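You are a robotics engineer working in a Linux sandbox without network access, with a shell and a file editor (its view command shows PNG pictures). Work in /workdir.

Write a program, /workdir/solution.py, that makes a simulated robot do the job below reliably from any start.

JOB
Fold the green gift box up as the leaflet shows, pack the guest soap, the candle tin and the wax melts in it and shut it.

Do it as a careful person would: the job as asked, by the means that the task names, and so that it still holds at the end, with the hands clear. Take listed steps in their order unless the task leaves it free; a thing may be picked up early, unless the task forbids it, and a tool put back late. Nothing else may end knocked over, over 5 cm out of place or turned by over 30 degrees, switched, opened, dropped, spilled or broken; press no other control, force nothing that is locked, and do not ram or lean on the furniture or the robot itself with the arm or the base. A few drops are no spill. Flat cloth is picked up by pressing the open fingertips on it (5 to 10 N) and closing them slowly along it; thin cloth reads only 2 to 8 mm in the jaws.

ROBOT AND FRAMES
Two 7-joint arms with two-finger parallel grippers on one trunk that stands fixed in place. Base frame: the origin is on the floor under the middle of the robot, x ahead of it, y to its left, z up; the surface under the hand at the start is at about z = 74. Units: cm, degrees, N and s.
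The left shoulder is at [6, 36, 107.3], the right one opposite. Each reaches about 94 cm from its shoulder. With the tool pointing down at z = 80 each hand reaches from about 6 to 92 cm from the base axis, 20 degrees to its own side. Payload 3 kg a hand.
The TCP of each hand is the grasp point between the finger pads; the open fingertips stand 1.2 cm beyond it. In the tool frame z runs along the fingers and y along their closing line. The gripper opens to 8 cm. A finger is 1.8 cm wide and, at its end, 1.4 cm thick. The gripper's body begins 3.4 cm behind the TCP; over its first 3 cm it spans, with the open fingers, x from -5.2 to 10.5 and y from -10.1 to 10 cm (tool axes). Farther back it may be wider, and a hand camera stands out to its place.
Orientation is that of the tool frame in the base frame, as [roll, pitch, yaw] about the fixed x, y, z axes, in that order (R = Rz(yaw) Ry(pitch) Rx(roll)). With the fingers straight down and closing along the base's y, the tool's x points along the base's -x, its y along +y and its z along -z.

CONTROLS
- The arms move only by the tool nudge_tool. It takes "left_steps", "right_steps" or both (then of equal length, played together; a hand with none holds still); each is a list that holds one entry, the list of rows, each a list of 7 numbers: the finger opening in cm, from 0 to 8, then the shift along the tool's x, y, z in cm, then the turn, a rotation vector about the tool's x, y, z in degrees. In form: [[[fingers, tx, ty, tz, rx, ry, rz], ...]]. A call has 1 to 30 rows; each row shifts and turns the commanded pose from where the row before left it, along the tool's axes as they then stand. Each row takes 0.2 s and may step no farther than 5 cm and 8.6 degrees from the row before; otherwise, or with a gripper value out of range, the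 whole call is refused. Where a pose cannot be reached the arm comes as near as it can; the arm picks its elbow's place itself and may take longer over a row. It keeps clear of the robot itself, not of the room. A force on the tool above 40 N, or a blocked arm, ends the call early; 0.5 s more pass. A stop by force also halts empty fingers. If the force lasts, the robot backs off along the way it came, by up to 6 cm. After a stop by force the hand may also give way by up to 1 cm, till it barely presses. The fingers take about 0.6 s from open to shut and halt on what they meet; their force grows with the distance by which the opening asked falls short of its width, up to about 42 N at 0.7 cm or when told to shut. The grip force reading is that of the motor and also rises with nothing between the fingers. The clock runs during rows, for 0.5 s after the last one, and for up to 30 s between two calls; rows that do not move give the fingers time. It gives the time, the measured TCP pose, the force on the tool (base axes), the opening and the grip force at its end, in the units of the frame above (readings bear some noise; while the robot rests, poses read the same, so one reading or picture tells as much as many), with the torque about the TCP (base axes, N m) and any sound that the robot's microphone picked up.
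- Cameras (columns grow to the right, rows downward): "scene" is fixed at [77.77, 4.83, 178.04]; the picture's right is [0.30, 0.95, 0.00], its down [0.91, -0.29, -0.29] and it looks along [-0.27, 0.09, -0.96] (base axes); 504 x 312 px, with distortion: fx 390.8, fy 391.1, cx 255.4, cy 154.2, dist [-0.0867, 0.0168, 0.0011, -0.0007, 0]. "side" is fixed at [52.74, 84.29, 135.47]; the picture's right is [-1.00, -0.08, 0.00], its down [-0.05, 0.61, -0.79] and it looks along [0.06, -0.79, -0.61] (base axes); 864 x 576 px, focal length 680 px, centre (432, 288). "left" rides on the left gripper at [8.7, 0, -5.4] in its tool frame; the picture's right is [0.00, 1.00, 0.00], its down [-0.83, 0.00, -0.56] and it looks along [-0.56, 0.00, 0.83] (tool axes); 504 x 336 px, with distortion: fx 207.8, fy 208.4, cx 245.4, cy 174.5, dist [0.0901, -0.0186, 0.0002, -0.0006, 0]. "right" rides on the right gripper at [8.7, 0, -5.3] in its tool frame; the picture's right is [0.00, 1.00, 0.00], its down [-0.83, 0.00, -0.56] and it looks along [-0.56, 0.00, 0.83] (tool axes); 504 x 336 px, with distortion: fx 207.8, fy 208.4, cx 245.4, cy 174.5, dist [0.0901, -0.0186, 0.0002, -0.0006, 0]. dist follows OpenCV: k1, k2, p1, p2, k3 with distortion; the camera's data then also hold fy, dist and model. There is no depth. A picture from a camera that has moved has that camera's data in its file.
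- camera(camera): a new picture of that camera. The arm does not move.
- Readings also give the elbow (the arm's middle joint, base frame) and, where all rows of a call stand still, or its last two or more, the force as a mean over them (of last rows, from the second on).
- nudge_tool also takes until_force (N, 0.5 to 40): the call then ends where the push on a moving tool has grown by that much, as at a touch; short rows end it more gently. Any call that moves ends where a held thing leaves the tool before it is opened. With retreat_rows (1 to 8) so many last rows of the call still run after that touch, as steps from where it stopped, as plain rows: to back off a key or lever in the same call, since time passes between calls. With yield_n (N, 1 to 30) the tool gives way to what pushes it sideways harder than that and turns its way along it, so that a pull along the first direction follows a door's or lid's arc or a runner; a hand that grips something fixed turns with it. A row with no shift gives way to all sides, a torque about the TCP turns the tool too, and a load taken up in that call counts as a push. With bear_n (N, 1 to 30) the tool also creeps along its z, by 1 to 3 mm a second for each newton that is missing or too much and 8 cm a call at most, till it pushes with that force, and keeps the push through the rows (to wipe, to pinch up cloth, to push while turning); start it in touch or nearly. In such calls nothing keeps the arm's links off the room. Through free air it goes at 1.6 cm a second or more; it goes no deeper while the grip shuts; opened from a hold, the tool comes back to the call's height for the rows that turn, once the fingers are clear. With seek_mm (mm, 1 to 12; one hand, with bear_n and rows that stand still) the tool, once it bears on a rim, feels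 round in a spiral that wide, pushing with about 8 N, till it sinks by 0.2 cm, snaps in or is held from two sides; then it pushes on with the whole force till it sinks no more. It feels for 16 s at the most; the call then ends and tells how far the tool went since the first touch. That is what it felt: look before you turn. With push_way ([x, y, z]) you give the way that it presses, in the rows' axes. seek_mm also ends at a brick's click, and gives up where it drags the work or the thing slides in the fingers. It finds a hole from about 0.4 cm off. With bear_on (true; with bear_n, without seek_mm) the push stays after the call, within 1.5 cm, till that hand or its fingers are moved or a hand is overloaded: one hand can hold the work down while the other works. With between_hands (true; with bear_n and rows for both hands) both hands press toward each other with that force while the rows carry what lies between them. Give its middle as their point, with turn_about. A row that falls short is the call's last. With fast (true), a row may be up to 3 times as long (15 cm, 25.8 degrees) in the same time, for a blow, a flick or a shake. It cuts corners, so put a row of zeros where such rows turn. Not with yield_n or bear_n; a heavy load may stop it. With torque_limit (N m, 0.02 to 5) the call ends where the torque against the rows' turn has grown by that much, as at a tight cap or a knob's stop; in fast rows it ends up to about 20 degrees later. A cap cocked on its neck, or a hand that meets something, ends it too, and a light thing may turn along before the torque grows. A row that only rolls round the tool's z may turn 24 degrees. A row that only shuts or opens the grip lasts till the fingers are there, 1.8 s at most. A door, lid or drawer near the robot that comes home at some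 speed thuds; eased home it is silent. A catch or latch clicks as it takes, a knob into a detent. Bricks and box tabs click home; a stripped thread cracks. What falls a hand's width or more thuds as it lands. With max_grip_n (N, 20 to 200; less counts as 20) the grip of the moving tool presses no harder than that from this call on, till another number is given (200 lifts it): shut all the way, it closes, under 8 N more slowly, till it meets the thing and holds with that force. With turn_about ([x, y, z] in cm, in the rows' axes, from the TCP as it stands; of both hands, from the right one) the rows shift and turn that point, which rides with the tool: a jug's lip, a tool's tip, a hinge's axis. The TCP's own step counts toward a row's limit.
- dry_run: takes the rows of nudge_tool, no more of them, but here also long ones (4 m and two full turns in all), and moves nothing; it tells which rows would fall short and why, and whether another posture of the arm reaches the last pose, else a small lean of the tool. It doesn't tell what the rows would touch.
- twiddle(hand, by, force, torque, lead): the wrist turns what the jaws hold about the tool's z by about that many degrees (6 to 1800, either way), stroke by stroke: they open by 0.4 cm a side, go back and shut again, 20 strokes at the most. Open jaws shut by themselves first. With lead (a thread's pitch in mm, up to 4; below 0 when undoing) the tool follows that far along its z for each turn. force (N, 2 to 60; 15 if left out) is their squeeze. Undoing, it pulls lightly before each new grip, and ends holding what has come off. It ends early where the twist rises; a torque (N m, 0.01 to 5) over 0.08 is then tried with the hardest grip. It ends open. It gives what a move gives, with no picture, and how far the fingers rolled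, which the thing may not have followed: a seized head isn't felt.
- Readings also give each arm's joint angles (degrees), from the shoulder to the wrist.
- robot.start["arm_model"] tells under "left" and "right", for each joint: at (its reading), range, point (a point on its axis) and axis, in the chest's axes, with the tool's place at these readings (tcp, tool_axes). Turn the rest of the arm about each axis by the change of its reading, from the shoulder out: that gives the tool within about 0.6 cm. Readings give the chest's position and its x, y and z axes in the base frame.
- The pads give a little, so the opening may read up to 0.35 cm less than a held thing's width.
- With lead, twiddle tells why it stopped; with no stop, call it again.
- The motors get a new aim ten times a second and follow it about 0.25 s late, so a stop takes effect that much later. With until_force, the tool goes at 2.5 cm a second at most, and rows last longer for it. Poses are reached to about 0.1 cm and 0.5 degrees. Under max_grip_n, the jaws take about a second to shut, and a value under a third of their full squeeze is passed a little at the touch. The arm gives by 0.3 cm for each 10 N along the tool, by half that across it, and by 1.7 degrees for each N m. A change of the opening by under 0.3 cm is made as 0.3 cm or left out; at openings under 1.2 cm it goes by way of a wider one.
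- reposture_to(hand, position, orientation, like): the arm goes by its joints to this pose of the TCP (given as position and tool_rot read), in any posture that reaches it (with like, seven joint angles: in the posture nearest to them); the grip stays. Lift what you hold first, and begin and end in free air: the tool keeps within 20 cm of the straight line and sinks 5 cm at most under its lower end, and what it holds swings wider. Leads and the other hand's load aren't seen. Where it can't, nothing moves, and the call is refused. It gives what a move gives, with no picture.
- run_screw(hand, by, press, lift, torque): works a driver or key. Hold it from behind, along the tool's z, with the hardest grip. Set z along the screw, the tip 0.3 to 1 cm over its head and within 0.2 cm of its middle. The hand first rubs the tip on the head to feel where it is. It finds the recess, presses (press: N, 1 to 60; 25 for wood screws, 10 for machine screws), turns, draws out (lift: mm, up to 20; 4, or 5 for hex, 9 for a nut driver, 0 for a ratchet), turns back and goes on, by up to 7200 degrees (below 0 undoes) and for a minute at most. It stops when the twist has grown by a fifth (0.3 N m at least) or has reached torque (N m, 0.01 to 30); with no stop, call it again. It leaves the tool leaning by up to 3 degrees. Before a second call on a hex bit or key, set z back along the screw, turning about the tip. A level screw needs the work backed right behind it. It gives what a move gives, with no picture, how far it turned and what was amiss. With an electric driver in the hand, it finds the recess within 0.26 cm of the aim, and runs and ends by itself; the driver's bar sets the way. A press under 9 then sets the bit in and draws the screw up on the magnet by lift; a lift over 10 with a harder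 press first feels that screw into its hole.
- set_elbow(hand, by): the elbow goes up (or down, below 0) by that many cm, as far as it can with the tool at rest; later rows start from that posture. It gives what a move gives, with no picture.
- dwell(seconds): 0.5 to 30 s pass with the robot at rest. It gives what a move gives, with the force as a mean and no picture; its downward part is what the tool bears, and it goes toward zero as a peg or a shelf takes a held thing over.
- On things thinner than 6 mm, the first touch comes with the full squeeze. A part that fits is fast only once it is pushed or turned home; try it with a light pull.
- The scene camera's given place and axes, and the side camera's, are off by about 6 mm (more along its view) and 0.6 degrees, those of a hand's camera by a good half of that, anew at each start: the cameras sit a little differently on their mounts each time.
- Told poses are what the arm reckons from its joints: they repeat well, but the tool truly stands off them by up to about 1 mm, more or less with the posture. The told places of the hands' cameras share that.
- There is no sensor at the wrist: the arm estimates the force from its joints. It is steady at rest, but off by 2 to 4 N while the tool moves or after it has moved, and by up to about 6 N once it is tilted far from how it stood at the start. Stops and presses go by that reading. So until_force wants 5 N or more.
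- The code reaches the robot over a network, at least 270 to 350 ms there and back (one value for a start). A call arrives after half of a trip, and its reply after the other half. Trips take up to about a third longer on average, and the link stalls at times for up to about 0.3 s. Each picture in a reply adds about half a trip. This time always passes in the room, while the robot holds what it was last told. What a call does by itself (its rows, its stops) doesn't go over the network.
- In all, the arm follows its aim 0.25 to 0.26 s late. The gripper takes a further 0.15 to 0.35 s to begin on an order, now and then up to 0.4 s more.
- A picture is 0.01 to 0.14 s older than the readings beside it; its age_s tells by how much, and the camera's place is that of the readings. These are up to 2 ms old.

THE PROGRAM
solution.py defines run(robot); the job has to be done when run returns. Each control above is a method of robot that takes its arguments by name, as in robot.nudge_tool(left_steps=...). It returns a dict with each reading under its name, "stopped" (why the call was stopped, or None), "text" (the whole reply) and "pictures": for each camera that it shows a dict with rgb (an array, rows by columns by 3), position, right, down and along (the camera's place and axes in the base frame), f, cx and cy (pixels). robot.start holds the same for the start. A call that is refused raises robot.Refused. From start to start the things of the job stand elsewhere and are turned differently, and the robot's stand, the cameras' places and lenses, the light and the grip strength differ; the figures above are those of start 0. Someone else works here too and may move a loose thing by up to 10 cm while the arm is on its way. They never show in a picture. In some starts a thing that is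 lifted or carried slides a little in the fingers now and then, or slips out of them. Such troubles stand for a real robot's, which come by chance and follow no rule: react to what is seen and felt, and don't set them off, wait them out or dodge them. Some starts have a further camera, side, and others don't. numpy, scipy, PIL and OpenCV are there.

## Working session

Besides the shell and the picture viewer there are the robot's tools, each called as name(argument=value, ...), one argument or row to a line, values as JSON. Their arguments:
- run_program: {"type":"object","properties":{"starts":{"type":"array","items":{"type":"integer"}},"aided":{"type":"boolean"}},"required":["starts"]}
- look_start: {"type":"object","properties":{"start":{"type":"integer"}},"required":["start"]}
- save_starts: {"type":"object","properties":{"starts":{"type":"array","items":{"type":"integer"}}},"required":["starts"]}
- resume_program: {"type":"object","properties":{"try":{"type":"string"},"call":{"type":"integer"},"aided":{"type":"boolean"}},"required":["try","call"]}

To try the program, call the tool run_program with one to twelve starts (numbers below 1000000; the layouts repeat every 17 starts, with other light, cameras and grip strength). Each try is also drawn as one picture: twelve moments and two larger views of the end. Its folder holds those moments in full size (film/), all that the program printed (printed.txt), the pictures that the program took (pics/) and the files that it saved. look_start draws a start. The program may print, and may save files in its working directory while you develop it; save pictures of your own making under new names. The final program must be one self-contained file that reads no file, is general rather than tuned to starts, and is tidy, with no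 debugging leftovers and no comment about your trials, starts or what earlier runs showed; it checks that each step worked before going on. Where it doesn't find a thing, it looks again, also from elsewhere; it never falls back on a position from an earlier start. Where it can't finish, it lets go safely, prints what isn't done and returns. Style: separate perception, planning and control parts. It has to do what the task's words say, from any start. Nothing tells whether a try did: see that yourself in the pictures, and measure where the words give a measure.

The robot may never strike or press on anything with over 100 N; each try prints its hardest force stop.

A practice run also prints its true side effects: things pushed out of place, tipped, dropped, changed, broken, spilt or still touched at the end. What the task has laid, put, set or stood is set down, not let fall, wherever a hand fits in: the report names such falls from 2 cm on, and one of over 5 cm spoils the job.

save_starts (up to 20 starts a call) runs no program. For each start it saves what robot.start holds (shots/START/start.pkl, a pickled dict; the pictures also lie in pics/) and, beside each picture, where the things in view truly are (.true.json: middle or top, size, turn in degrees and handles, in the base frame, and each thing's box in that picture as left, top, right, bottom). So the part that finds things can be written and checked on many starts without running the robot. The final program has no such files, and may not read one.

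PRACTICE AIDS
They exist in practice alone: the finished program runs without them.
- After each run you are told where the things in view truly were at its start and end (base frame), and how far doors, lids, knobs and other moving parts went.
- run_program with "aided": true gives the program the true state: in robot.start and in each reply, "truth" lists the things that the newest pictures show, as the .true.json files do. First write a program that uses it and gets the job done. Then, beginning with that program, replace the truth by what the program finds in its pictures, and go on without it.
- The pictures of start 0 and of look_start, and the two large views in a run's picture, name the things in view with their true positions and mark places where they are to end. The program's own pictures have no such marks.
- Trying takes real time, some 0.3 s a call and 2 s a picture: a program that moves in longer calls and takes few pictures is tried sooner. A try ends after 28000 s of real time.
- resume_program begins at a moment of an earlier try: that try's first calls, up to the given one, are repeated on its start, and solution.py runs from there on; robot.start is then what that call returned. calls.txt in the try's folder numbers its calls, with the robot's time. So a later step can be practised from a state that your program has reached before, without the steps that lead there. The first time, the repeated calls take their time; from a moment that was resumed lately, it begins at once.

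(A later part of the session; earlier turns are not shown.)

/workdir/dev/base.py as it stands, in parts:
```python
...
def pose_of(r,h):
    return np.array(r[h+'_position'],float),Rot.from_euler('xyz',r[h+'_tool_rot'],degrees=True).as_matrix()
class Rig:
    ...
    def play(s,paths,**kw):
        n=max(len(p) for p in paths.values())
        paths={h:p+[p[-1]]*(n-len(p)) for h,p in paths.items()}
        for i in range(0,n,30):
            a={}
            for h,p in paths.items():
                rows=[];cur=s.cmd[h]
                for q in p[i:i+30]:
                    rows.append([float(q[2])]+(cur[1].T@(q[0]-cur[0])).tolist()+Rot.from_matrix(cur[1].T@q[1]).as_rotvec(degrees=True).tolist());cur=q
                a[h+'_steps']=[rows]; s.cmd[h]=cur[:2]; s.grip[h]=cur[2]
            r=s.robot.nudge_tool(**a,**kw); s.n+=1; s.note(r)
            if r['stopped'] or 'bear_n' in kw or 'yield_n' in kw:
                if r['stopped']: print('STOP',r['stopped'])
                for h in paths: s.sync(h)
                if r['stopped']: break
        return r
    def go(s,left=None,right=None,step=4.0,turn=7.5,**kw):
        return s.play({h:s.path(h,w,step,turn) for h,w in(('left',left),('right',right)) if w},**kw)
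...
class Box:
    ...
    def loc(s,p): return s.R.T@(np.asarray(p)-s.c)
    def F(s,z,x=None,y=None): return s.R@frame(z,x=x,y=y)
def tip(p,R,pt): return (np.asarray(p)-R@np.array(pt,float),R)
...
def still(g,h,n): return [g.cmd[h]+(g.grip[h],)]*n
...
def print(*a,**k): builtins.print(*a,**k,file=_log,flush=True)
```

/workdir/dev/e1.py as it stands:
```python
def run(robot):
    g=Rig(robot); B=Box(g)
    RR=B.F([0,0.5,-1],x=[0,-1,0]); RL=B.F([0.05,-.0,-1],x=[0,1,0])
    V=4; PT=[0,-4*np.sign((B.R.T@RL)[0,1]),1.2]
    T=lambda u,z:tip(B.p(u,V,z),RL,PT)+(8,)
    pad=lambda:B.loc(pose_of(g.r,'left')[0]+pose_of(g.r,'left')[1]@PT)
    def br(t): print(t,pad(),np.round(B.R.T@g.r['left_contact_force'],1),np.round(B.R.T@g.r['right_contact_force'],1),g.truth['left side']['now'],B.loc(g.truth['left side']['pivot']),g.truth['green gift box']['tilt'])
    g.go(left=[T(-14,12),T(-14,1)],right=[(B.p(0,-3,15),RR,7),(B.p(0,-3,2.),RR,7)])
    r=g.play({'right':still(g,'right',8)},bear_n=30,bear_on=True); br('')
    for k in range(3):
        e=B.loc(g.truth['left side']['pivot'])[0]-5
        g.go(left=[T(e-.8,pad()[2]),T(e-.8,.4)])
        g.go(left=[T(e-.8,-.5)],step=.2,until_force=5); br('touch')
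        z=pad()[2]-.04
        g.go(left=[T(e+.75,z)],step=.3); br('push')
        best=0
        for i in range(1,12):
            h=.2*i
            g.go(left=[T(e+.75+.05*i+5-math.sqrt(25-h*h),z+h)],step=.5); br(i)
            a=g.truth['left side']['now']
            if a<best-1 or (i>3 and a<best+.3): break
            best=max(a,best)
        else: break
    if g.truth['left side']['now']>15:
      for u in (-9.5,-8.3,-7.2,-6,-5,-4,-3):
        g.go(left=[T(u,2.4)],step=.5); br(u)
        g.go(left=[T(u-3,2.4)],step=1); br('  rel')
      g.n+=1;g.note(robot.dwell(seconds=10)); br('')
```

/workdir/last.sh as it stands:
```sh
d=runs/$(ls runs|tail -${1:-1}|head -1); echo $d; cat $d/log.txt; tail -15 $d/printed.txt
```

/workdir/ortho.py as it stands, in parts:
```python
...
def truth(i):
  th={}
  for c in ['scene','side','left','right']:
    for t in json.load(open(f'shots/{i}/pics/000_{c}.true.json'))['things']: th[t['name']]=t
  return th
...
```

run_program(
  starts=[6],
  aided=true,
)

```text
start 6: the program ran to its end; ended at 43 s after 24 calls; force stops 0; side effects: none; picture: runs/010_start6/film.png
truly, at the start (base frame, cm): green gift box middle [58.0, -5.0, 74.1], turned -2.0 degrees; guest soap middle [44.0, -22.3, 75.1], turned -26.0 degrees; green gift box inside top [58.0, -4.8, 74.3], turned -2.0 degrees; candle tin middle [64.4, -35.8, 75.1], turned -15.0 degrees; wax melts middle [46.7, -32.6, 75.0], turned 111.0 degrees; green gift box back wall middle [58.5, 6.2, 74.1], turned to -0.0 degrees (shut 90.0, open 0.0); green gift box right back ear middle [69.1, 5.7, 74.1], turned to 0.0 degrees (shut 90.0, open 0.0); green gift box right side middle [68.7, -5.4, 74.1], turned to -0.0 degrees (shut 90.0, open 0.0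); green gift box lid middle [58.9, 16.8, 74.1], turned to 0.0 degrees (shut 90.0, open 0.0); green gift box left back ear middle [47.8, 6.6, 74.1], turned to 0.0 degrees (shut 90.0, open 0.0); green gift box right lid wing middle [68.6, 16.7, 74.1], turned to 0.0 degrees (shut 90.0, open 0.0); green gift box left side middle [47.4, -4.5, 74.1], turned to -0.0 degrees (shut 90.0, open 0.0); green gift box left lid wing middle [49.3, 17.6, 74.1], turned to 0.0 degrees (shut 90.0, open 0.0); green gift box front wall middle [57.5, -16.2, 74.1], turned to -0.0 degrees (shut 90.0, open 0.0); gift box leaflet middle [89.5, 11.9, 87.3], turned -103.0 degrees; green gift box right front ear middle [68.2, -16.7, 74.1], turned to -0.0 degrees (shut 90.0, open 0.0)
truly, at the end (base frame, cm): green gift box middle [58.0, -5.0, 74.1], turned -2.0 degrees; guest soap middle [44.0, -22.3, 75.1], turned -26.0 degrees; green gift box inside top [58.0, -4.8, 74.3], turned -2.0 degrees; candle tin middle [64.4, -35.8, 75.1], turned -15.0 degrees; wax melts middle [46.7, -32.6, 75.0], turned 111.0 degrees; green gift box left side middle [47.4, -4.5, 74.1], turned to -0.0 degrees (shut 90.0, open 0.0); green gift box right side middle [68.7, -5.4, 74.1], turned to -0.0 degrees (shut 90.0, open 0.0); green gift box front wall middle [57.5, -16.2, 74.1], turned to -0.0 degrees (shut 90.0, open 0.0); green gift box back wall middle [58.5, 6.2, 74.1], turned to -0.0 degrees (shut 90.0, open 0.0); green gift box wall top middle [57.4, -19.0, 74.1], turned to -0.0 degrees (shut 90.0, open 0.0); green gift box left front ear middle [46.9, -15.8, 74.1], turned to -0.0 degrees (shut 90.0, open 0.0); green gift box right front ear middle [68.2, -16.7, 74.1], turned to -0.0 degrees (shut 90.0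, open 0.0); green gift box left back ear middle [47.8, 6.6, 74.1], turned to 0.0 degrees (shut 90.0, open 0.0); green gift box right back ear middle [69.1, 5.7, 74.1], turned to 0.0 degrees (shut 90.0, open 0.0); green gift box inner wall middle [57.3, -21.8, 74.1], turned to 0.0 degrees (shut 90.0, open 0.0); green gift box lid middle [58.9, 16.8, 74.1], turned to 0.0 degrees (shut 90.0, open 0.0)
truly, parts that move: green gift box back wall turns from 90 (shut) to 0 (open) degrees: -0 at the start, -0 to -0 on the way, -0 at the end; green gift box right back ear turns from 90 (shut) to 0 (open) degrees: 0 at the start, 0 to 0 on the way, 0 at the end; green gift box right side turns from 90 (shut) to 0 (open) degrees: -0 at the start, -0 to -0 on the way, -0 at the end; green gift box lid turns from 90 (shut) to 0 (open) degrees: 0 at the start, 0 to 0 on the way, 0 at the end; green gift box left back ear turns from 90 (shut) to 0 (open) degrees: 0 at the start, 0 to 0 on the way, 0 at the end; green gift box right lid wing turns from 90 (shut) to 0 (open) degrees: 0 at the start, 0 to 0 on the way, 0 at the end; green gift box left side turns from 90 (shut) to 0 (open) degrees: -0 at the start, -0 to -0 on the way, -0 at the end; green gift box left lid wing turns from 90 (shut) to 0 (open) degrees: 0 at the start, 0 to 0 on the way, 0 at the end
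```

```bash
cd /workdir; sh last.sh
```

```text
runs/010_start6
 [-13.42   3.96  12.61] [-0.8  0.4  0.5] [0.3 1.4 0. ] -0.0 [-8.11  0.12  0.1 ] 0
STOP stopped in row 1 (left hand): the arm was blocked (arm near the other arm); the commanded pose is now the measured one
STOP stopped in row 21 (left hand): the arm was blocked (hand on the other arm); the commanded pose is now the measured one
touch [-13.16   4.25   8.92] [-1.5 -0.6  1.4] [ 2.1  0.7 -2.3] -0.0 [-8.11  0.12  0.1 ] 0
STOP stopped in row 4 (left hand): the arm was blocked; the commanded pose is now the measured one
push [-12.49   4.31   8.8 ] [-0.9  0.5  1.4] [ 1.5  0.1 -1.5] -0.0 [-8.11  0.12  0.1 ] 0
1 [-12.43   4.21   8.87] [-0.9  1.2  1.4] [ 0.6  0.4 -1.1] -0.0 [-8.11  0.12  0.1 ] 0
2 [-12.44   4.31   8.98] [-0.8  0.4  1. ] [ 1.2 -0.1 -1.2] -0.0 [-8.11  0.12  0.1 ] 0
3 [-12.32   4.35   9.15] [-0.9  0.3  0.9] [ 1.2  0.2 -1.2] -0.0 [-8.11  0.12  0.1 ] 0
4 [-12.23   4.4    9.37] [-1.4  0.3  0.6] [ 1.  -0.2 -1.2] -0.0 [-8.11  0.12  0.1 ] 0
STOP stopped in row 3 (right hand): the arm was blocked; the commanded pose is now the measured one
STOP stopped in row 2 (right hand): the arm was blocked (arm near the other arm); the commanded pose is now the measured one
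touch [-12.89   4.53   9.41] [-1.2  1.5 -0.7] [-0.7  0.6 -1.1] -0.0 [-8.11  0.12  0.1 ] 0
push [-12.89   4.54   9.4 ] [-1.2  1.4 -0.8] [-0.6  0.7 -1.2] -0.0 [-8.11  0.12  0.1 ] 0
STOP stopped in row 1 (left hand): the arm was blocked (arm near the other arm); the commanded pose is now the measured one
1 [-12.89   4.54   9.4 ] [-1.2  1.5 -0.8] [-0.5  0.8 -1.2] -0.0 [-8.11  0.12  0.1 ] 0
2 [-12.88   4.54   9.4 ] [-1.2  1.3 -0.7] [-0.5  0.7 -1. ] -0.0 [-8.11  0.12  0.1 ] 0
STOP stopped in row 1 (left hand): the arm was blocked (arm near the other arm); the commanded pose is now the measured one
3 [-12.89   4.54   9.4 ] [-1.1  1.4 -0.7] [-0.5  0.7 -1.1] -0.0 [-8.11  0.12  0.1 ] 0
STOP stopped in row 2 (left hand): the arm was blocked (arm near the other arm); the commanded pose is now the measured one
4 [-12.89   4.54   9.4 ] [-1.1  1.3 -0.7] [-0.6  0.7 -1.2] -0.0 [-8.11  0.12  0.1 ] 0
touch [-12.96   4.57   8.5 ] [-1.3  1.1  0.2] [-0.6  0.6 -1.1] -0.0 [-8.11  0.12  0.1 ] 0
push [-11.52   4.6   17.4 ] [-0.1  1.   0.7] [-0.8  0.6 -1.3] -0.0 [-8.11  0.12  0.1 ] 0
1 [-11.52   4.6   17.39] [-0.1  1.1  0.6] [-0.8  0.3 -1.3] -0.0 [-8.11  0.12  0.1 ] 0
2 [-11.52   4.6   17.39] [-0.1  1.   0.6] [-0.8  0.5 -1.2] -0.0 [-8.11  0.12  0.1 ] 0
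3 [-11.52   4.6   17.39] [-0.3  1.1  0.6] [-0.8  0.4 -1.3] -0.0 [-8.11  0.12  0.1 ] 0
4 [-11.52   4.6   17.39] [-0.2  0.9  0.6] [-0.7  0.4 -1.2] -0.0 [-8.11  0.12  0.1 ] 0
```

```bash
cd /workdir; sed -i 's/RR=B.F(\[0,0.5,-1\]/RR=B.F([0,0.4,-1]/; s/V=4;/V=5;/; s/B.p(0,-3,/B.p(2,-5,/g' dev/e1.py; cat dev/base.py dev/e1.py > solution.py
```

```text
(no output)
```

run_program(
  starts=[6],
  aided=true,
)

```text
start 6: the program ran to its end; ended at 35 s after 24 calls; force stops 0; side effects: gift set is still touched; picture: runs/011_start6/film.png
truly, at the start (base frame, cm): green gift box middle [58.0, -5.0, 74.1], turned -2.0 degrees; guest soap middle [44.0, -22.3, 75.1], turned -26.0 degrees; green gift box inside top [58.0, -4.8, 74.3], turned -2.0 degrees; candle tin middle [64.4, -35.8, 75.1], turned -15.0 degrees; wax melts middle [46.7, -32.6, 75.0], turned 111.0 degrees; green gift box back wall middle [58.5, 6.2, 74.1], turned to -0.0 degrees (shut 90.0, open 0.0); green gift box right back ear middle [69.1, 5.7, 74.1], turned to 0.0 degrees (shut 90.0, open 0.0); green gift box right side middle [68.7, -5.4, 74.1], turned to -0.0 degrees (shut 90.0, open 0.0); green gift box lid middle [58.9, 16.8, 74.1], turned to 0.0 degrees (shut 90.0, open 0.0); green gift box left back ear middle [47.8, 6.6, 74.1], turned to 0.0 degrees (shut 90.0, open 0.0); green gift box right lid wing middle [68.6, 16.7, 74.1], turned to 0.0 degrees (shut 90.0, open 0.0); green gift box left side middle [47.4, -4.5, 74.1], turned to -0.0 degrees (shut 90.0, open 0.0); green gift box left lid wing middle [49.3, 17.6, 74.1], turned to 0.0 degrees (shut 90.0, open 0.0); green gift box front wall middle [57.5, -16.2, 74.1], turned to -0.0 degrees (shut 90.0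, open 0.0); gift box leaflet middle [89.5, 11.9, 87.3], turned -103.0 degrees; green gift box right front ear middle [68.2, -16.7, 74.1], turned to -0.0 degrees (shut 90.0, open 0.0)
truly, at the end (base frame, cm): green gift box middle [58.6, -4.6, 74.1], turned -3.0 degrees; guest soap middle [44.0, -22.3, 75.1], turned -26.0 degrees; green gift box inside top [58.6, -4.5, 74.3], turned -3.0 degrees; candle tin middle [64.4, -35.8, 75.1], turned -15.0 degrees; wax melts middle [46.7, -32.6, 75.0], turned 111.0 degrees; green gift box left side middle [47.9, -4.1, 74.2], turned to 0.7 degrees (shut 90.0, open 0.0); green gift box front wall middle [58.0, -15.8, 74.2], turned to 0.0 degrees (shut 90.0, open 0.0); green gift box left back ear middle [48.5, 7.0, 74.2], turned to 0.0 degrees (shut 90.0, open 0.0); green gift box wall top middle [57.8, -18.6, 74.2], turned to -0.0 degrees (shut 90.0, open 0.0); green gift box right side middle [69.2, -5.2, 74.2], turned to 0.0 degrees (shut 90.0, open 0.0); green gift box right front ear middle [68.6, -16.4, 74.2], turned to 0.0 degrees (shut 90.0, open 0.0); green gift box back wall middle [59.2, 6.5, 74.1], turned to 0.0 degrees (shut 90.0, open 0.0); green gift box inner wall middle [57.7, -21.4, 74.2], turned to -0.0 degrees (shut 90.0, open 0.0); green gift box left front ear middle [47.3, -15.3, 74.2], turned to 0.0 degrees (shut 90.0, open 0.0); green gift box left lid wing middle [50.1, 18.0, 74.2], turned to 0.0 degrees (shut 90.0, open 0.0); green gift box right back ear middle [69.8, 5.9, 74.2], turned to 0.0 degrees (shut 90.0, open 0.0)
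truly, parts that move: green gift box back wall turns from 90 (shut) to 0 (open) degrees: -0 at the start, -0 to -0 on the way, 0 at the end; green gift box right back ear turns from 90 (shut) to 0 (open) degrees: 0 at the start, 0 to 0 on the way, 0 at the end; green gift box right side turns from 90 (shut) to 0 (open) degrees: -0 at the start, -0 to -0 on the way, 0 at the end; green gift box lid turns from 90 (shut) to 0 (open) degrees: 0 at the start, 0 to 0 on the way, 0 at the end; green gift box left back ear turns from 90 (shut) to 0 (open) degrees: 0 at the start, 0 to 0 on the way, 0 at the end; green gift box right lid wing turns from 90 (shut) to 0 (open) degrees: 0 at the start, 0 to 0 on the way, 0 at the end; green gift box left side turns from 90 (shut) to 0 (open) degrees: -0 at the start, -0 to 5.3 on the way, 0.7 at the end; green gift box left lid wing turns from 90 (shut) to 0 (open) degrees: 0 at the start, 0 to 0 on the way, 0 at the end
```

```bash
cd /workdir; sh last.sh | cut -c1-130
```

```text
runs/011_start6
 [-14.01   4.97   0.96] [-0.2  0.7  0.8] [-6.5 -7.1 26.7] 0.0 [-8.01  0.22  0.1 ] 0
STOP stopped in row 3 (left hand): the force on the tool changed by as much as was asked; the commanded pose now lies on the row's
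touch [-13.86   4.94   0.14] [-0.1 -0.1  0.2] [-7.2 -9.5 29.5] 0.0 [-8.02  0.32  0.1 ] 0
push [-12.57   5.18   0.07] [-9.7  2.2  3.4] [-2.8 -6.8 27.9] -0.0 [-7.72  0.43  0.1 ] 0
1 [-12.47   5.22   0.11] [-10.3   2.7   0.2] [-2.5 -6.8 28.8] 0.1 [-7.62  0.53  0.1 ] 0
2 [-12.51   5.23   0.33] [-9.6  3.9 -0.5] [-2.3 -6.7 28.3] 2.5 [-7.62  0.53  0.1 ] 0
3 [-12.42   5.24   0.39] [-11.    4.3  -0.8] [-1.4 -6.1 28.1] 3.3 [-7.62  0.53  0.1 ] 0
4 [-12.4    5.25   0.57] [-11.2   4.8  -0.9] [-0.8 -5.7 27.8] 5.3 [-7.62  0.53  0.1 ] 0
5 [-12.4    5.25   0.57] [-11.2   5.   -0.6] [-0.8 -5.8 28.1] 5.3 [-7.62  0.53  0.1 ] 0
STOP stopped in row 3 (left hand): the force on the tool changed by as much as was asked; the commanded pose now lies on the row's
touch [-13.54   5.09   0.11] [-0.7  1.2  0.8] [-1.3 -5.8 28.5] 0.7 [-7.62  0.53  0.1 ] 0
push [-12.62   5.04   0.12] [-2.1  3.3  2.3] [-1.1 -5.7 28.4] 0.7 [-7.62  0.53  0.1 ] 0
1 [-12.48   5.04   0.34] [-1.4  1.8  0. ] [-1.1 -5.9 27.9] 0.7 [-7.62  0.53  0.1 ] 0
2 [-12.47   5.05   0.47] [-1.6  1.5  0.3] [-0.7 -5.3 27.6] 0.7 [-7.62  0.53  0.1 ] 0
3 [-12.42   5.04   0.67] [-1.3  1.2 -0.4] [-1.3 -5.5 28.5] 0.7 [-7.62  0.53  0.1 ] 0
4 [-12.42   5.04   0.66] [-1.4  1.1 -0.5] [-1.2 -5.6 28.5] 0.7 [-7.62  0.53  0.1 ] 0
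STOP stopped in row 3 (left hand): the force on the tool changed by as much as was asked; the commanded pose now lies on the row's
touch [-14.16   5.03   0.11] [-0.2  1.2  1.2] [-1.4 -6.1 30.1] 0.7 [-7.62  0.53  0.1 ] 0
push [-12.79   5.05   0.12] [-3.2  1.5  4.4] [-1.4 -6.2 30.4] 0.7 [-7.62  0.53  0.1 ] 0
1 [-12.74   5.04   0.13] [-1.5  0.5  1.6] [-1.6 -6.  30.5] 0.7 [-7.62  0.53  0.1 ] 0
2 [-12.73   5.04   0.13] [-1.4  0.5  1.4] [-1.7 -6.2 30.7] 0.7 [-7.62  0.53  0.1 ] 0
3 [-12.73   5.04   0.13] [-1.5  0.4  1.5] [-1.6 -6.  30.5] 0.7 [-7.62  0.53  0.1 ] 0
4 [-12.73   5.04   0.13] [-1.6  0.5  1.6] [-1.5 -6.  30.6] 0.7 [-7.62  0.53  0.1 ] 0
```

```bash
cd /workdir; python3 - <<'E'
s=open('dev/base.py').read()
s=s.replace("""            if r['stopped'] or 'bear_n'""","""            extra={k:v for k,v in r.items() if not k.startswith(('left_','right_','chest','left joints','right joints')) and k not in('text','clock','truth','pictures','stopped')}
            if extra: print('   extra',str(extra)[:400])
            if r['stopped'] or 'bear_n'""")
s=s.replace("print('STOP',r['stopped'])","'as was asked' in r['stopped'] or print('STOP',r['stopped'][:110])")
open('dev/base.py','w').write(s)
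E
cat > dev/e2.py <<'E'
def run(robot):
    g=Rig(robot)
    print(robot.start['text'])
    r=robot.nudge_tool(left_steps=[[[8,0,0,-.3,0,0,0]]]); print(r['text'])
    r=robot.dry_run(left_steps=[[[8,0,0,-.3,0,0,0],[8,0,3,0,0,0,0],[8,-3,0,0,0,0,0]]]); print(r['text'])
E
cat dev/base.py dev/e2.py > solution.py
```

```text
(no output)
```

resume_program(
  try="011_start6",
  call=23,
)

```text
start 6: the program ran to its end; ended at 36 s after 2 calls; force stops 0; side effects: gift set is still touched; picture: runs/012_start6/film.png
truly, at the start (base frame, cm): green gift box middle [58.0, -5.0, 74.1], turned -2.0 degrees; guest soap middle [44.0, -22.3, 75.1], turned -26.0 degrees; green gift box inside top [58.0, -4.8, 74.3], turned -2.0 degrees; candle tin middle [64.4, -35.8, 75.1], turned -15.0 degrees; wax melts middle [46.7, -32.6, 75.0], turned 111.0 degrees; green gift box back wall middle [58.5, 6.2, 74.1], turned to -0.0 degrees (shut 90.0, open 0.0); green gift box right back ear middle [69.1, 5.7, 74.1], turned to 0.0 degrees (shut 90.0, open 0.0); green gift box right side middle [68.7, -5.4, 74.1], turned to -0.0 degrees (shut 90.0, open 0.0); green gift box lid middle [58.9, 16.8, 74.1], turned to 0.0 degrees (shut 90.0, open 0.0); green gift box left back ear middle [47.8, 6.6, 74.1], turned to 0.0 degrees (shut 90.0, open 0.0); green gift box right lid wing middle [68.6, 16.7, 74.1], turned to 0.0 degrees (shut 90.0, open 0.0); green gift box left side middle [47.4, -4.5, 74.1], turned to -0.0 degrees (shut 90.0, open 0.0); green gift box left lid wing middle [49.3, 17.6, 74.1], turned to 0.0 degrees (shut 90.0, open 0.0); green gift box front wall middle [57.5, -16.2, 74.1], turned to -0.0 degrees (shut 90.0, open 0.0); gift box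 leaflet middle [89.5, 11.9, 87.3], turned -103.0 degrees; green gift box right front ear middle [68.2, -16.7, 74.1], turned to -0.0 degrees (shut 90.0, open 0.0)
truly, at the end (base frame, cm): green gift box middle [58.6, -4.6, 74.1], turned -3.0 degrees; guest soap middle [44.0, -22.3, 75.1], turned -26.0 degrees; green gift box inside top [58.6, -4.5, 74.3], turned -3.0 degrees; candle tin middle [64.4, -35.8, 75.1], turned -15.0 degrees; wax melts middle [46.7, -32.6, 75.0], turned 111.0 degrees; green gift box left side middle [47.9, -4.1, 74.2], turned to 0.7 degrees (shut 90.0, open 0.0); green gift box front wall middle [58.0, -15.8, 74.2], turned to 0.0 degrees (shut 90.0, open 0.0); green gift box left back ear middle [48.5, 7.0, 74.2], turned to 0.0 degrees (shut 90.0, open 0.0); green gift box wall top middle [57.8, -18.6, 74.2], turned to -0.0 degrees (shut 90.0, open 0.0); green gift box right side middle [69.2, -5.2, 74.2], turned to 0.0 degrees (shut 90.0, open 0.0); green gift box right front ear middle [68.6, -16.4, 74.2], turned to 0.0 degrees (shut 90.0, open 0.0); green gift box back wall middle [59.2, 6.5, 74.1], turned to 0.0 degrees (shut 90.0, open 0.0); green gift box inner wall middle [57.7, -21.4, 74.2], turned to -0.0 degrees (shut 90.0, open 0.0); green gift box left front ear middle [47.3, -15.3, 74.2], turned to 0.0 degrees (shut 90.0, open 0.0); green gift box left lid wing middle [50.1, 18.0, 74.2], turned to 0.0 degrees (shut 90.0, open 0.0); green gift box right back ear middle [69.8, 5.9, 74.2], turned to 0.0 degrees (shut 90.0, open 0.0)
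truly, parts that move: green gift box back wall turns from 90 (shut) to 0 (open) degrees: -0 at the start, -0 to -0 on the way, 0 at the end; green gift box right back ear turns from 90 (shut) to 0 (open) degrees: 0 at the start, 0 to 0 on the way, 0 at the end; green gift box right side turns from 90 (shut) to 0 (open) degrees: -0 at the start, -0 to -0 on the way, 0 at the end; green gift box lid turns from 90 (shut) to 0 (open) degrees: 0 at the start, 0 to 0 on the way, 0 at the end; green gift box left back ear turns from 90 (shut) to 0 (open) degrees: 0 at the start, 0 to 0 on the way, 0 at the end; green gift box right lid wing turns from 90 (shut) to 0 (open) degrees: 0 at the start, 0 to 0 on the way, 0 at the end; green gift box left side turns from 90 (shut) to 0 (open) degrees: -0 at the start, -0 to 5.3 on the way, 0.7 at the end; green gift box left lid wing turns from 90 (shut) to 0 (open) degrees: 0 at the start, 0 to 0 on the way, 0 at the end
```

```bash
cd /workdir; sh last.sh | grep -v -e chest -e elbow -e torque -e grip | cut -c1-500
```

```text
runs/012_start6
clock: 34.1
left_position: [49.39, 0.33, 75.55]
left_tool_rot: [176.9, 0.1, 87.9]
left_contact_force: [-1.5, 0.5, 1.5]
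left_joint angles: [18.5, 37.1, 18.2, 122.0, -33.0, 22.9, -28.6]
right_position: [60.31, -9.63, 75.74]
right_tool_rot: [-179.8, 21.6, -92.4]
right_contact_force: [-1.8, -5.9, 30.5]
right_still pressing with: 30
right_joint angles: [5.1, 40.6, 19.6, 117.5, 26.0, 16.9, -92.8]
left joints allow a turn about the tool's z of: [0.0, -10.0]
clock: 35.1
left_position: [49.34, 0.33, 75.68]
left_tool_rot: [176.9, 0.1, 87.9]
left_contact_force: [-0.8, 0.6, 0.8]
left_joint angles: [18.4, 36.9, 18.3, 122.2, -33.0, 23.0, -28.6]
right_position: [60.31, -9.63, 75.74]
right_tool_rot: [-179.8, 21.6, -92.4]
right_contact_force: [-1.5, -5.8, 30.2]
right_still pressing with: 30
right_joint angles: [5.1, 40.6, 19.6, 117.5, 26.0, 16.9, -92.8]
left joints allow a turn about the tool's z of: [0.0, 0.0]
left hand would fall short: row 1, 2, 3 (row 1: the arm would meet the other arm; short by 0.3 cm and 0.0 degrees; no clear posture reaches the last pose from here; it does with the tool turned by [-11.0, -10.0, -1.0] degrees about the base axes)
```

```bash
cd /workdir; sed -i 's/V=5;/V=6.5;/; s/B.p(2,-5,/B.p(0,-7,/g' dev/e1.py; cat dev/base.py dev/e1.py > solution.py
```

```text
(no output)
```

run_program(
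  starts=[6],
  aided=true,
)

```text
start 6: the program ran to its end; ended at 32 s after 23 calls; force stops 1, the hardest at 40 N; side effects: none; picture: runs/013_start6/film.png
truly, at the start (base frame, cm): green gift box middle [58.0, -5.0, 74.1], turned -2.0 degrees; guest soap middle [44.0, -22.3, 75.1], turned -26.0 degrees; green gift box inside top [58.0, -4.8, 74.3], turned -2.0 degrees; candle tin middle [64.4, -35.8, 75.1], turned -15.0 degrees; wax melts middle [46.7, -32.6, 75.0], turned 111.0 degrees; green gift box back wall middle [58.5, 6.2, 74.1], turned to -0.0 degrees (shut 90.0, open 0.0); green gift box right back ear middle [69.1, 5.7, 74.1], turned to 0.0 degrees (shut 90.0, open 0.0); green gift box right side middle [68.7, -5.4, 74.1], turned to -0.0 degrees (shut 90.0, open 0.0); green gift box lid middle [58.9, 16.8, 74.1], turned to 0.0 degrees (shut 90.0, open 0.0); green gift box left back ear middle [47.8, 6.6, 74.1], turned to 0.0 degrees (shut 90.0, open 0.0); green gift box right lid wing middle [68.6, 16.7, 74.1], turned to 0.0 degrees (shut 90.0, open 0.0); green gift box left side middle [47.4, -4.5, 74.1], turned to -0.0 degrees (shut 90.0, open 0.0); green gift box left lid wing middle [49.3, 17.6, 74.1], turned to 0.0 degrees (shut 90.0, open 0.0); green gift box front wall middle [57.5, -16.2, 74.1], turned to -0.0 degrees (shut 90.0, open 0.0); gift box leaflet middle [89.5, 11.9, 87.3], turned -103.0 degrees; green gift box right front ear middle [68.2, -16.7, 74.1], turned to -0.0 degrees (shut 90.0, open 0.0)
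truly, at the end (base frame, cm): green gift box middle [60.3, -5.0, 74.2], turned -2.0 degrees; guest soap middle [44.0, -22.3, 75.1], turned -26.0 degrees; green gift box inside top [60.3, -4.9, 74.3], turned -2.0 degrees; candle tin middle [64.4, -35.8, 75.1], turned -15.0 degrees; wax melts middle [46.7, -32.6, 75.0], turned 111.0 degrees; green gift box front wall middle [59.9, -16.2, 74.2], turned to -0.0 degrees (shut 90.0, open 0.0); green gift box left back ear middle [50.0, 6.4, 74.2], turned to 0.0 degrees (shut 90.0, open 0.0); green gift box left side middle [49.6, -4.7, 74.2], turned to -0.0 degrees (shut 90.0, open 0.0); green gift box wall top middle [59.8, -19.1, 74.2], turned to -0.0 degrees (shut 90.0, open 0.0); green gift box left front ear middle [49.3, -15.9, 74.2], turned to 0.0 degrees (shut 90.0, open 0.0); green gift box inner wall middle [59.7, -21.9, 74.2], turned to -0.0 degrees (shut 90.0, open 0.0); green gift box back wall middle [60.7, 6.1, 74.2], turned to -0.0 degrees (shut 90.0, open 0.0); green gift box right front ear middle [70.6, -16.7, 74.2], turned to 0.0 degrees (shut 90.0, open 0.0); green gift box right side middle [70.9, -5.4, 74.2], turned to 0.0 degrees (shut 90.0, open 0.0); green gift box left lid wing middle [51.4, 17.4, 74.2], turned to -0.0 degrees (shut 90.0, open 0.0); green gift box lid middle [61.0, 16.8, 74.2], turned to 0.0 degrees (shut 90.0, open 0.0)
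truly, parts that move: green gift box back wall turns from 90 (shut) to 0 (open) degrees: -0 at the start, -0 to -0 on the way, -0 at the end; green gift box right back ear turns from 90 (shut) to 0 (open) degrees: 0 at the start, 0 to 0 on the way, 0 at the end; green gift box right side turns from 90 (shut) to 0 (open) degrees: -0 at the start, -0 to -0 on the way, 0 at the end; green gift box lid turns from 90 (shut) to 0 (open) degrees: 0 at the start, 0 to 0 on the way, 0 at the end; green gift box left back ear turns from 90 (shut) to 0 (open) degrees: 0 at the start, 0 to 0 on the way, 0 at the end; green gift box right lid wing turns from 90 (shut) to 0 (open) degrees: 0 at the start, 0 to 0 on the way, 0 at the end; green gift box left side turns from 90 (shut) to 0 (open) degrees: -0 at the start, -0 to -0 on the way, -0 at the end; green gift box left lid wing turns from 90 (shut) to 0 (open) degrees: 0 at the start, 0 to 0 on the way, -0 at the end
```

```bash
cd /workdir; sh last.sh | cut -c1-130
```

```text
runs/013_start6
   extra {'stops so far': '1, the hardest at 40 N', 'stopped in row 2 (right hand)': 'the force on the tool passed its limit at 40
STOP stopped in row 2 (right hand): the force on the tool passed its limit at 40 N (the readings are from after the
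 [-13.96   6.5    0.96] [-0.3  0.4  0.6] [ 0.4  1.7 -0.8] 0.0 [-8.11  0.12  0.2 ] 0
   extra {'stops so far': '1, the hardest at 40 N'}
   extra {'stops so far': '1, the hardest at 40 N', 'stopped in row 3 (left hand)': "the force on the tool changed by as much as w
touch [-13.91   6.49   0.12] [-0.4 -0.1  0.8] [ 0.3  1.9 -0.8] 0.0 [-8.11  0.12  0.2 ] 0
   extra {'stops so far': '1, the hardest at 40 N'}
push [-12.27   6.49   0.11] [-1.2  0.2  0.2] [ 0.3  1.8 -0.8] -0.0 [-7.31  0.05  0.2 ] 0
   extra {'stops so far': '1, the hardest at 40 N'}
1 [-12.3    6.49   0.25] [-0.5 -0.2  0.2] [ 0.4  1.8 -0.7] -0.0 [-7.31  0.05  0.2 ] 0
   extra {'stops so far': '1, the hardest at 40 N'}
2 [-12.2    6.5    0.48] [-0.4 -0.   0.3] [ 0.4  1.8 -1. ] -0.0 [-7.31  0.05  0.2 ] 0
   extra {'stops so far': '1, the hardest at 40 N'}
3 [-12.11   6.48   0.67] [-0.5 -0.5  0.5] [ 0.4  1.9 -0.7] -0.0 [-7.31  0.05  0.2 ] 0
   extra {'stops so far': '1, the hardest at 40 N'}
4 [-12.11   6.48   0.87] [-0.7 -0.   0.5] [ 0.4  2.  -0.7] -0.0 [-7.31  0.05  0.2 ] 0
   extra {'stops so far': '1, the hardest at 40 N'}
   extra {'stops so far': '1, the hardest at 40 N', 'stopped in row 4 (left hand)': "the force on the tool changed by as much as w
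touch [-13.02   6.52   0.13] [-0.6 -0.9  1.6] [ 0.3  1.8 -1. ] -0.0 [-7.31  0.05  0.2 ] 0
   extra {'stops so far': '1, the hardest at 40 N'}
push [-11.67   6.41   0.12] [-1.9  0.   2.3] [ 0.5  1.8 -1.2] -0.0 [-6.7  -0.03  0.2 ] 0
   extra {'stops so far': '1, the hardest at 40 N'}
1 [-11.55   6.46   0.29] [-1.7  0.4  0.6] [ 0.4  1.7 -1.1] -0.0 [-6.61  0.07  0.2 ] 0
   extra {'stops so far': '1, the hardest at 40 N'}
2 [-11.45   6.44   0.47] [-1.7  0.7  0.5] [ 0.4  1.8 -1.1] -0.0 [-6.61  0.07  0.2 ] 0
   extra {'stops so far': '1, the hardest at 40 N'}
3 [-11.45   6.45   0.68] [-1.4  1.   0.3] [ 0.3  1.7 -1.1] -0.0 [-6.61  0.07  0.2 ] 0
   extra {'stops so far': '1, the hardest at 40 N'}
4 [-11.35   6.46   0.87] [-1.7  0.8  0. ] [ 0.4  1.9 -1. ] -0.0 [-6.61  0.07  0.2 ] 0
   extra {'stops so far': '1, the hardest at 40 N'}
   extra {'stops so far': '1, the hardest at 40 N', 'stopped in row 4 (left hand)': "the force on the tool changed by as much as w
touch [-12.44   6.46   0.13] [-1.1  0.6  1.1] [ 0.4  1.6 -1.2] -0.0 [-6.61  0.07  0.2 ] 0
   extra {'stops so far': '1, the hardest at 40 N'}
push [-10.89   6.52   0.12] [-3.1  1.2  3. ] [ 0.4  1.6 -1.2] -0.0 [-6.   -0.01  0.2 ] 0
   extra {'stops so far': '1, the hardest at 40 N'}
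1 [-10.83   6.55   0.31] [-1.3  0.7  0.2] [ 0.3  1.7 -1.1] -0.0 [-5.9  -0.01  0.2 ] 0
   extra {'stops so far': '1, the hardest at 40 N'}
2 [-10.82   6.52   0.53] [-1.1  1.1  0.1] [ 0.5  1.8 -1.1] -0.0 [-5.9  -0.01  0.2 ] 0
   extra {'stops so far': '1, the hardest at 40 N'}
3 [-10.73   6.53   0.71] [-1.4  0.7  0.1] [ 0.4  1.8 -1.2] -0.0 [-5.9  -0.01  0.2 ] 0
   extra {'stops so far': '1, the hardest at 40 N'}
4 [-10.61   6.54   0.93] [-1.5  0.1 -0.2] [ 0.5  1.8 -1.1] -0.0 [-5.9  -0.01  0.2 ] 0
```

```bash
cd /workdir; python3 - <<'E'
s=open('dev/base.py').read()
s=s.replace("k.startswith(('left_','right_',","k.startswith(('stop','left_','right_',")
open('dev/base.py','w').write(s)
s=open('dev/e1.py').read()
s=s.replace("    r=g.play({'right':still(g,'right',8)},bear_n=30","    g.go(right=[(g.cmd['right'][0]-[0,0,1.5],RR)],step=.2,until_force=6)\n    r=g.play({'right':still(g,'right',6)},bear_n=25")
s=s.replace("T(e+.75","T(e+.6")
open('dev/e1.py','w').write(s)
E
cat dev/base.py dev/e1.py > solution.py
```

```text
(no output)
```

run_program(
  starts=[6],
  aided=true,
)

```text
start 6: the program ran to its end; ended at 44 s after 33 calls; force stops 0; side effects: gift set is still touched; picture: runs/014_start6/film.png
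truly, at the start (base frame, cm): green gift box middle [58.0, -5.0, 74.1], turned -2.0 degrees; guest soap middle [44.0, -22.3, 75.1], turned -26.0 degrees; green gift box inside top [58.0, -4.8, 74.3], turned -2.0 degrees; candle tin middle [64.4, -35.8, 75.1], turned -15.0 degrees; wax melts middle [46.7, -32.6, 75.0], turned 111.0 degrees; green gift box back wall middle [58.5, 6.2, 74.1], turned to -0.0 degrees (shut 90.0, open 0.0); green gift box right back ear middle [69.1, 5.7, 74.1], turned to 0.0 degrees (shut 90.0, open 0.0); green gift box right side middle [68.7, -5.4, 74.1], turned to -0.0 degrees (shut 90.0, open 0.0); green gift box lid middle [58.9, 16.8, 74.1], turned to 0.0 degrees (shut 90.0, open 0.0); green gift box left back ear middle [47.8, 6.6, 74.1], turned to 0.0 degrees (shut 90.0, open 0.0); green gift box right lid wing middle [68.6, 16.7, 74.1], turned to 0.0 degrees (shut 90.0, open 0.0); green gift box left side middle [47.4, -4.5, 74.1], turned to -0.0 degrees (shut 90.0, open 0.0); green gift box left lid wing middle [49.3, 17.6, 74.1], turned to 0.0 degrees (shut 90.0, open 0.0); green gift box front wall middle [57.5, -16.2, 74.1], turned to -0.0 degrees (shut 90.0, open 0.0); gift box leaflet middle [89.5, 11.9, 87.3], turned -103.0 degrees; green gift box right front ear middle [68.2, -16.7, 74.1], turned to -0.0 degrees (shut 90.0, open 0.0)
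truly, at the end (base frame, cm): green gift box middle [59.1, -4.8, 74.1], turned -6.0 degrees; guest soap middle [44.0, -22.3, 75.1], turned -26.0 degrees; green gift box inside top [59.1, -4.6, 74.3], turned -6.0 degrees; candle tin middle [64.4, -35.8, 75.1], turned -15.0 degrees; wax melts middle [46.7, -32.6, 75.0], turned 111.0 degrees; green gift box front wall middle [58.0, -15.9, 74.2], turned to 0.0 degrees (shut 90.0, open 0.0); green gift box left side middle [48.5, -3.7, 74.2], turned to 0.1 degrees (shut 90.0, open 0.0); green gift box left back ear middle [49.7, 7.4, 74.2], turned to 0.0 degrees (shut 90.0, open 0.0); green gift box wall top middle [57.7, -18.7, 74.2], turned to -0.0 degrees (shut 90.0, open 0.0); green gift box inner wall middle [57.4, -21.5, 74.2], turned to -0.0 degrees (shut 90.0, open 0.0); green gift box back wall middle [60.3, 6.4, 74.1], turned to -0.0 degrees (shut 90.0, open 0.0); green gift box left front ear middle [47.4, -14.9, 74.2], turned to 0.0 degrees (shut 90.0, open 0.0); green gift box right front ear middle [68.6, -17.0, 74.2], turned to 0.0 degrees (shut 90.0, open 0.0); green gift box right side middle [69.7, -5.8, 74.2], turned to 0.0 degrees (shut 90.0, open 0.0); green gift box left lid wing middle [51.8, 18.3, 74.2], turned to 0.0 degrees (shut 90.0, open 0.0); green gift box lid middle [61.3, 17.0, 74.1], turned to 0.0 degrees (shut 90.0, open 0.0)
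truly, parts that move: green gift box back wall turns from 90 (shut) to 0 (open) degrees: -0 at the start, -0 to -0 on the way, -0 at the end; green gift box right back ear turns from 90 (shut) to 0 (open) degrees: 0 at the start, 0 to 0 on the way, 0 at the end; green gift box right side turns from 90 (shut) to 0 (open) degrees: -0 at the start, -0 to -0 on the way, 0 at the end; green gift box lid turns from 90 (shut) to 0 (open) degrees: 0 at the start, 0 to 0 on the way, 0 at the end; green gift box left back ear turns from 90 (shut) to 0 (open) degrees: 0 at the start, 0 to 0 on the way, 0 at the end; green gift box right lid wing turns from 90 (shut) to 0 (open) degrees: 0 at the start, 0 to 0 on the way, 0 at the end; green gift box left side turns from 90 (shut) to 0 (open) degrees: -0 at the start, -0 to 12.4 on the way, 0.1 at the end; green gift box left lid wing turns from 90 (shut) to 0 (open) degrees: 0 at the start, 0 to 0 on the way, 0 at the end
```

```bash
cd /workdir; sh last.sh | cut -c1-130
```

```text
runs/014_start6
 [-13.95   6.52   1.01] [-0.6  1.1  0.9] [-6.6 -7.2 22.9] 0.0 [-8.01  0.22  0.1 ] 0
touch [-13.81   6.51   0.13] [-0.5  0.9  2.7] [-6.3 -6.8 22.8] 0.0 [-8.01  0.22  0.1 ] 0
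push [-12.69   6.6    0.11] [-7.9  1.9  2.6] [-3.  -4.2 23.1] -0.0 [-7.82  0.33  0.1 ] 0
1 [-12.58   6.64   0.19] [-8.   3.1  0.1] [-2.4 -6.1 25.4] 0.7 [-7.72  0.43  0.1 ] 0
2 [-12.58   6.61   0.33] [-7.   2.4 -0.6] [-2.  -5.9 24.9] 2.5 [-7.72  0.43  0.1 ] 0
3 [-12.51   6.67   0.45] [-8.   2.8 -1.2] [-1.5 -5.6 24.8] 3.9 [-7.72  0.43  0.2 ] 0
4 [-12.44   6.69   0.67] [-8.4  2.4 -1.6] [-0.9 -5.  24.7] 6.3 [-7.72  0.43  0.2 ] 0
5 [-11.96   6.53   1.11] [-1.2 -0.2  0.5] [-0.5 -5.1 24.7] 0.1 [-7.62  0.53  0.1 ] 0
touch [-13.4    6.57   0.11] [-1.4  0.2  0.9] [-0.4 -3.5 24.8] 0.1 [-7.62  0.53  0.1 ] 0
push [-12.43   6.44   0.12] [-10.5   1.2   2.6] [-0.2 -3.5 24.9] -0.0 [-7.62  0.53  0.1 ] 0
1 [-12.31   6.52   0.15] [-10.    1.8   0. ] [ 0.8 -2.7 24.1] 0.5 [-7.52  0.54  0.1 ] 0
2 [-12.3    6.54   0.3 ] [-9.6  2.7 -0.3] [ 1.1 -2.7 23.9] 2.2 [-7.52  0.54  0.1 ] 0
3 [-12.21   6.6    0.5 ] [-10.3   2.5  -0.8] [ 1.7 -2.4 24.1] 4.5 [-7.52  0.54  0.1 ] 0
4 [-12.16   6.58   0.71] [-9.3  1.7 -0.8] [-0.9 -3.5 26.7] 6.8 [-7.43  0.64  0.2 ] 0
5 [-12.04   6.64   0.86] [-9.8  2.9 -0.9] [-0.2 -3.3 26.8] 8.6 [-7.43  0.64  0.2 ] 0
6 [-12.02   6.66   0.99] [-10.3   3.   -1.5] [ 0.5 -3.1 26.4] 10.0 [-7.43  0.64  0.2 ] 0
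7 [-11.91   6.68   1.22] [-9.3  2.6 -1.3] [ 1.2 -2.8 26. ] 12.3 [-7.33  0.64  0.2 ] 0
8 [-11.36   6.46   1.75] [-0.1  0.7  0.3] [ 0.9 -2.7 26.6] 0.0 [-7.33  0.64  0.1 ] 0
touch [-13.16   6.53   0.13] [-2.6 -0.7  0.8] [ 0.9 -2.5 26.3] 0.0 [-7.33  0.64  0.1 ] 0
push [-12.01   6.38   0.13] [-11.    0.3   3.4] [ 1.7 -2.1 25.9] -0.0 [-7.33  0.64  0.1 ] 0
1 [-11.98   6.42   0.22] [-10.    0.7   0.7] [ 1.6 -2.  26.6] 0.8 [-7.33  0.74  0.1 ] 0
2 [-11.94   6.41   0.38] [-9.7  0.4 -0.6] [ 2.2 -1.9 25.6] 2.8 [-7.23  0.75  0.1 ] 0
3 [-11.9    6.45   0.52] [-9.6  0.6 -0.6] [ 2.3 -1.6 25.5] 4.5 [-7.23  0.75  0.1 ] 0
4 [-11.8    6.51   0.73] [-11.3   2.6  -1.3] [ 2.8 -1.3 25.7] 6.8 [-7.23  0.75  0.2 ] 0
5 [-11.78   6.52   0.89] [-10.9   2.2  -1.1] [ 3.2 -1.  25.2] 8.8 [-7.13  0.75  0.2 ] 0
6 [-11.62   6.56   1.04] [-10.8   2.   -1.5] [ 3.6 -0.7 25.3] 10.6 [-7.13  0.85  0.2 ] 0
7 [-11.57   6.61   1.22] [-11.6   3.8  -1.8] [ 4.1 -0.9 25.1] 12.4 [-7.03  0.86  0.2 ] 0
8 [-11.05   6.4    1.71] [-2.1  0.   0.2] [ 3.9 -0.6 25.6] 0.1 [-7.03  0.86  0.1 ] 0
```

```bash
cd /workdir; cat > dev/e1.py <<'E'
def run(robot):
    g=Rig(robot); B=Box(g)
    RR=B.F([-0.25,0,-1],x=[1,0,0])
    g.go(left=[(B.p(-16,0,12),B.F([0,0,-1],x=[0,1,0]),0)],right=[(B.p(6,0,15),RR,7),(B.p(6,0,2.),RR,7)])
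    g.go(right=[(g.cmd['right'][0]-[0,0,1.5],RR)],step=.2,until_force=6)
    r=g.play({'right':still(g,'right',6)},bear_n=25,bear_on=True)
    def stroke(name,RL,PT,w,push,drift,top):
        T=lambda u,z:tip(B.p(u,0,z),RL,PT)+(w,)
        pad=lambda:B.loc(pose_of(g.r,'left')[0]+pose_of(g.r,'left')[1]@PT)
        def br(t): print(t,pad(),np.round(B.R.T@g.r['left_contact_force'],1),np.round(B.R.T@g.r['right_contact_force'],1),g.truth['left side']['now'],B.loc(g.truth['left side']['pivot']),g.r.get('left hand would fall short',''))
        e=B.loc(g.truth['left side']['pivot'])[0]-5
        g.go(left=[T(e-.8,2),T(e-.8,.4)])
        g.go(left=[T(e-.8,-.5)],step=.2,until_force=5)
        z=pad()[2]-.03
        g.go(left=[T(e+push,z)],step=.3); br(name)
        A=lambda a:T(e+push+drift*a/15+5*(1-math.cos(math.radians(a))),z+5*math.sin(math.radians(a)))
        for a0 in range(0,top,6):
            g.go(left=[A(a0+2),A(a0+4),A(a0+6)]); br('   %d'%(a0+6))
            if g.truth['left side']['now']<2: break
        p=pad()
        return T,p,br
    V0=B.F([0,0,-1],x=[0,1,0]); V3=B.F([.05,0,-1],x=[0,1,0])
    for name,RL,PT,w,push,drift in (('outer .35',V0,[0,1.35,1.2],0,.35,.1),('outer .6',V0,[0,1.35,1.2],0,.6,.2)):
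        T,p,br=stroke(name,RL,PT,w,push,drift,18)
        g.go(left=[T(p[0]-1.5,p[2])],step=.15); br('   rel')
    T,p,br=stroke('outer .6',V0,[0,1.35,1.2],0,.6,.2,42)
    g.go(left=[T(p[0]-2.5,p[2])],step=.15); br('   rel')
E
cat dev/base.py dev/e1.py > solution.py
```

```text
(no output)
```

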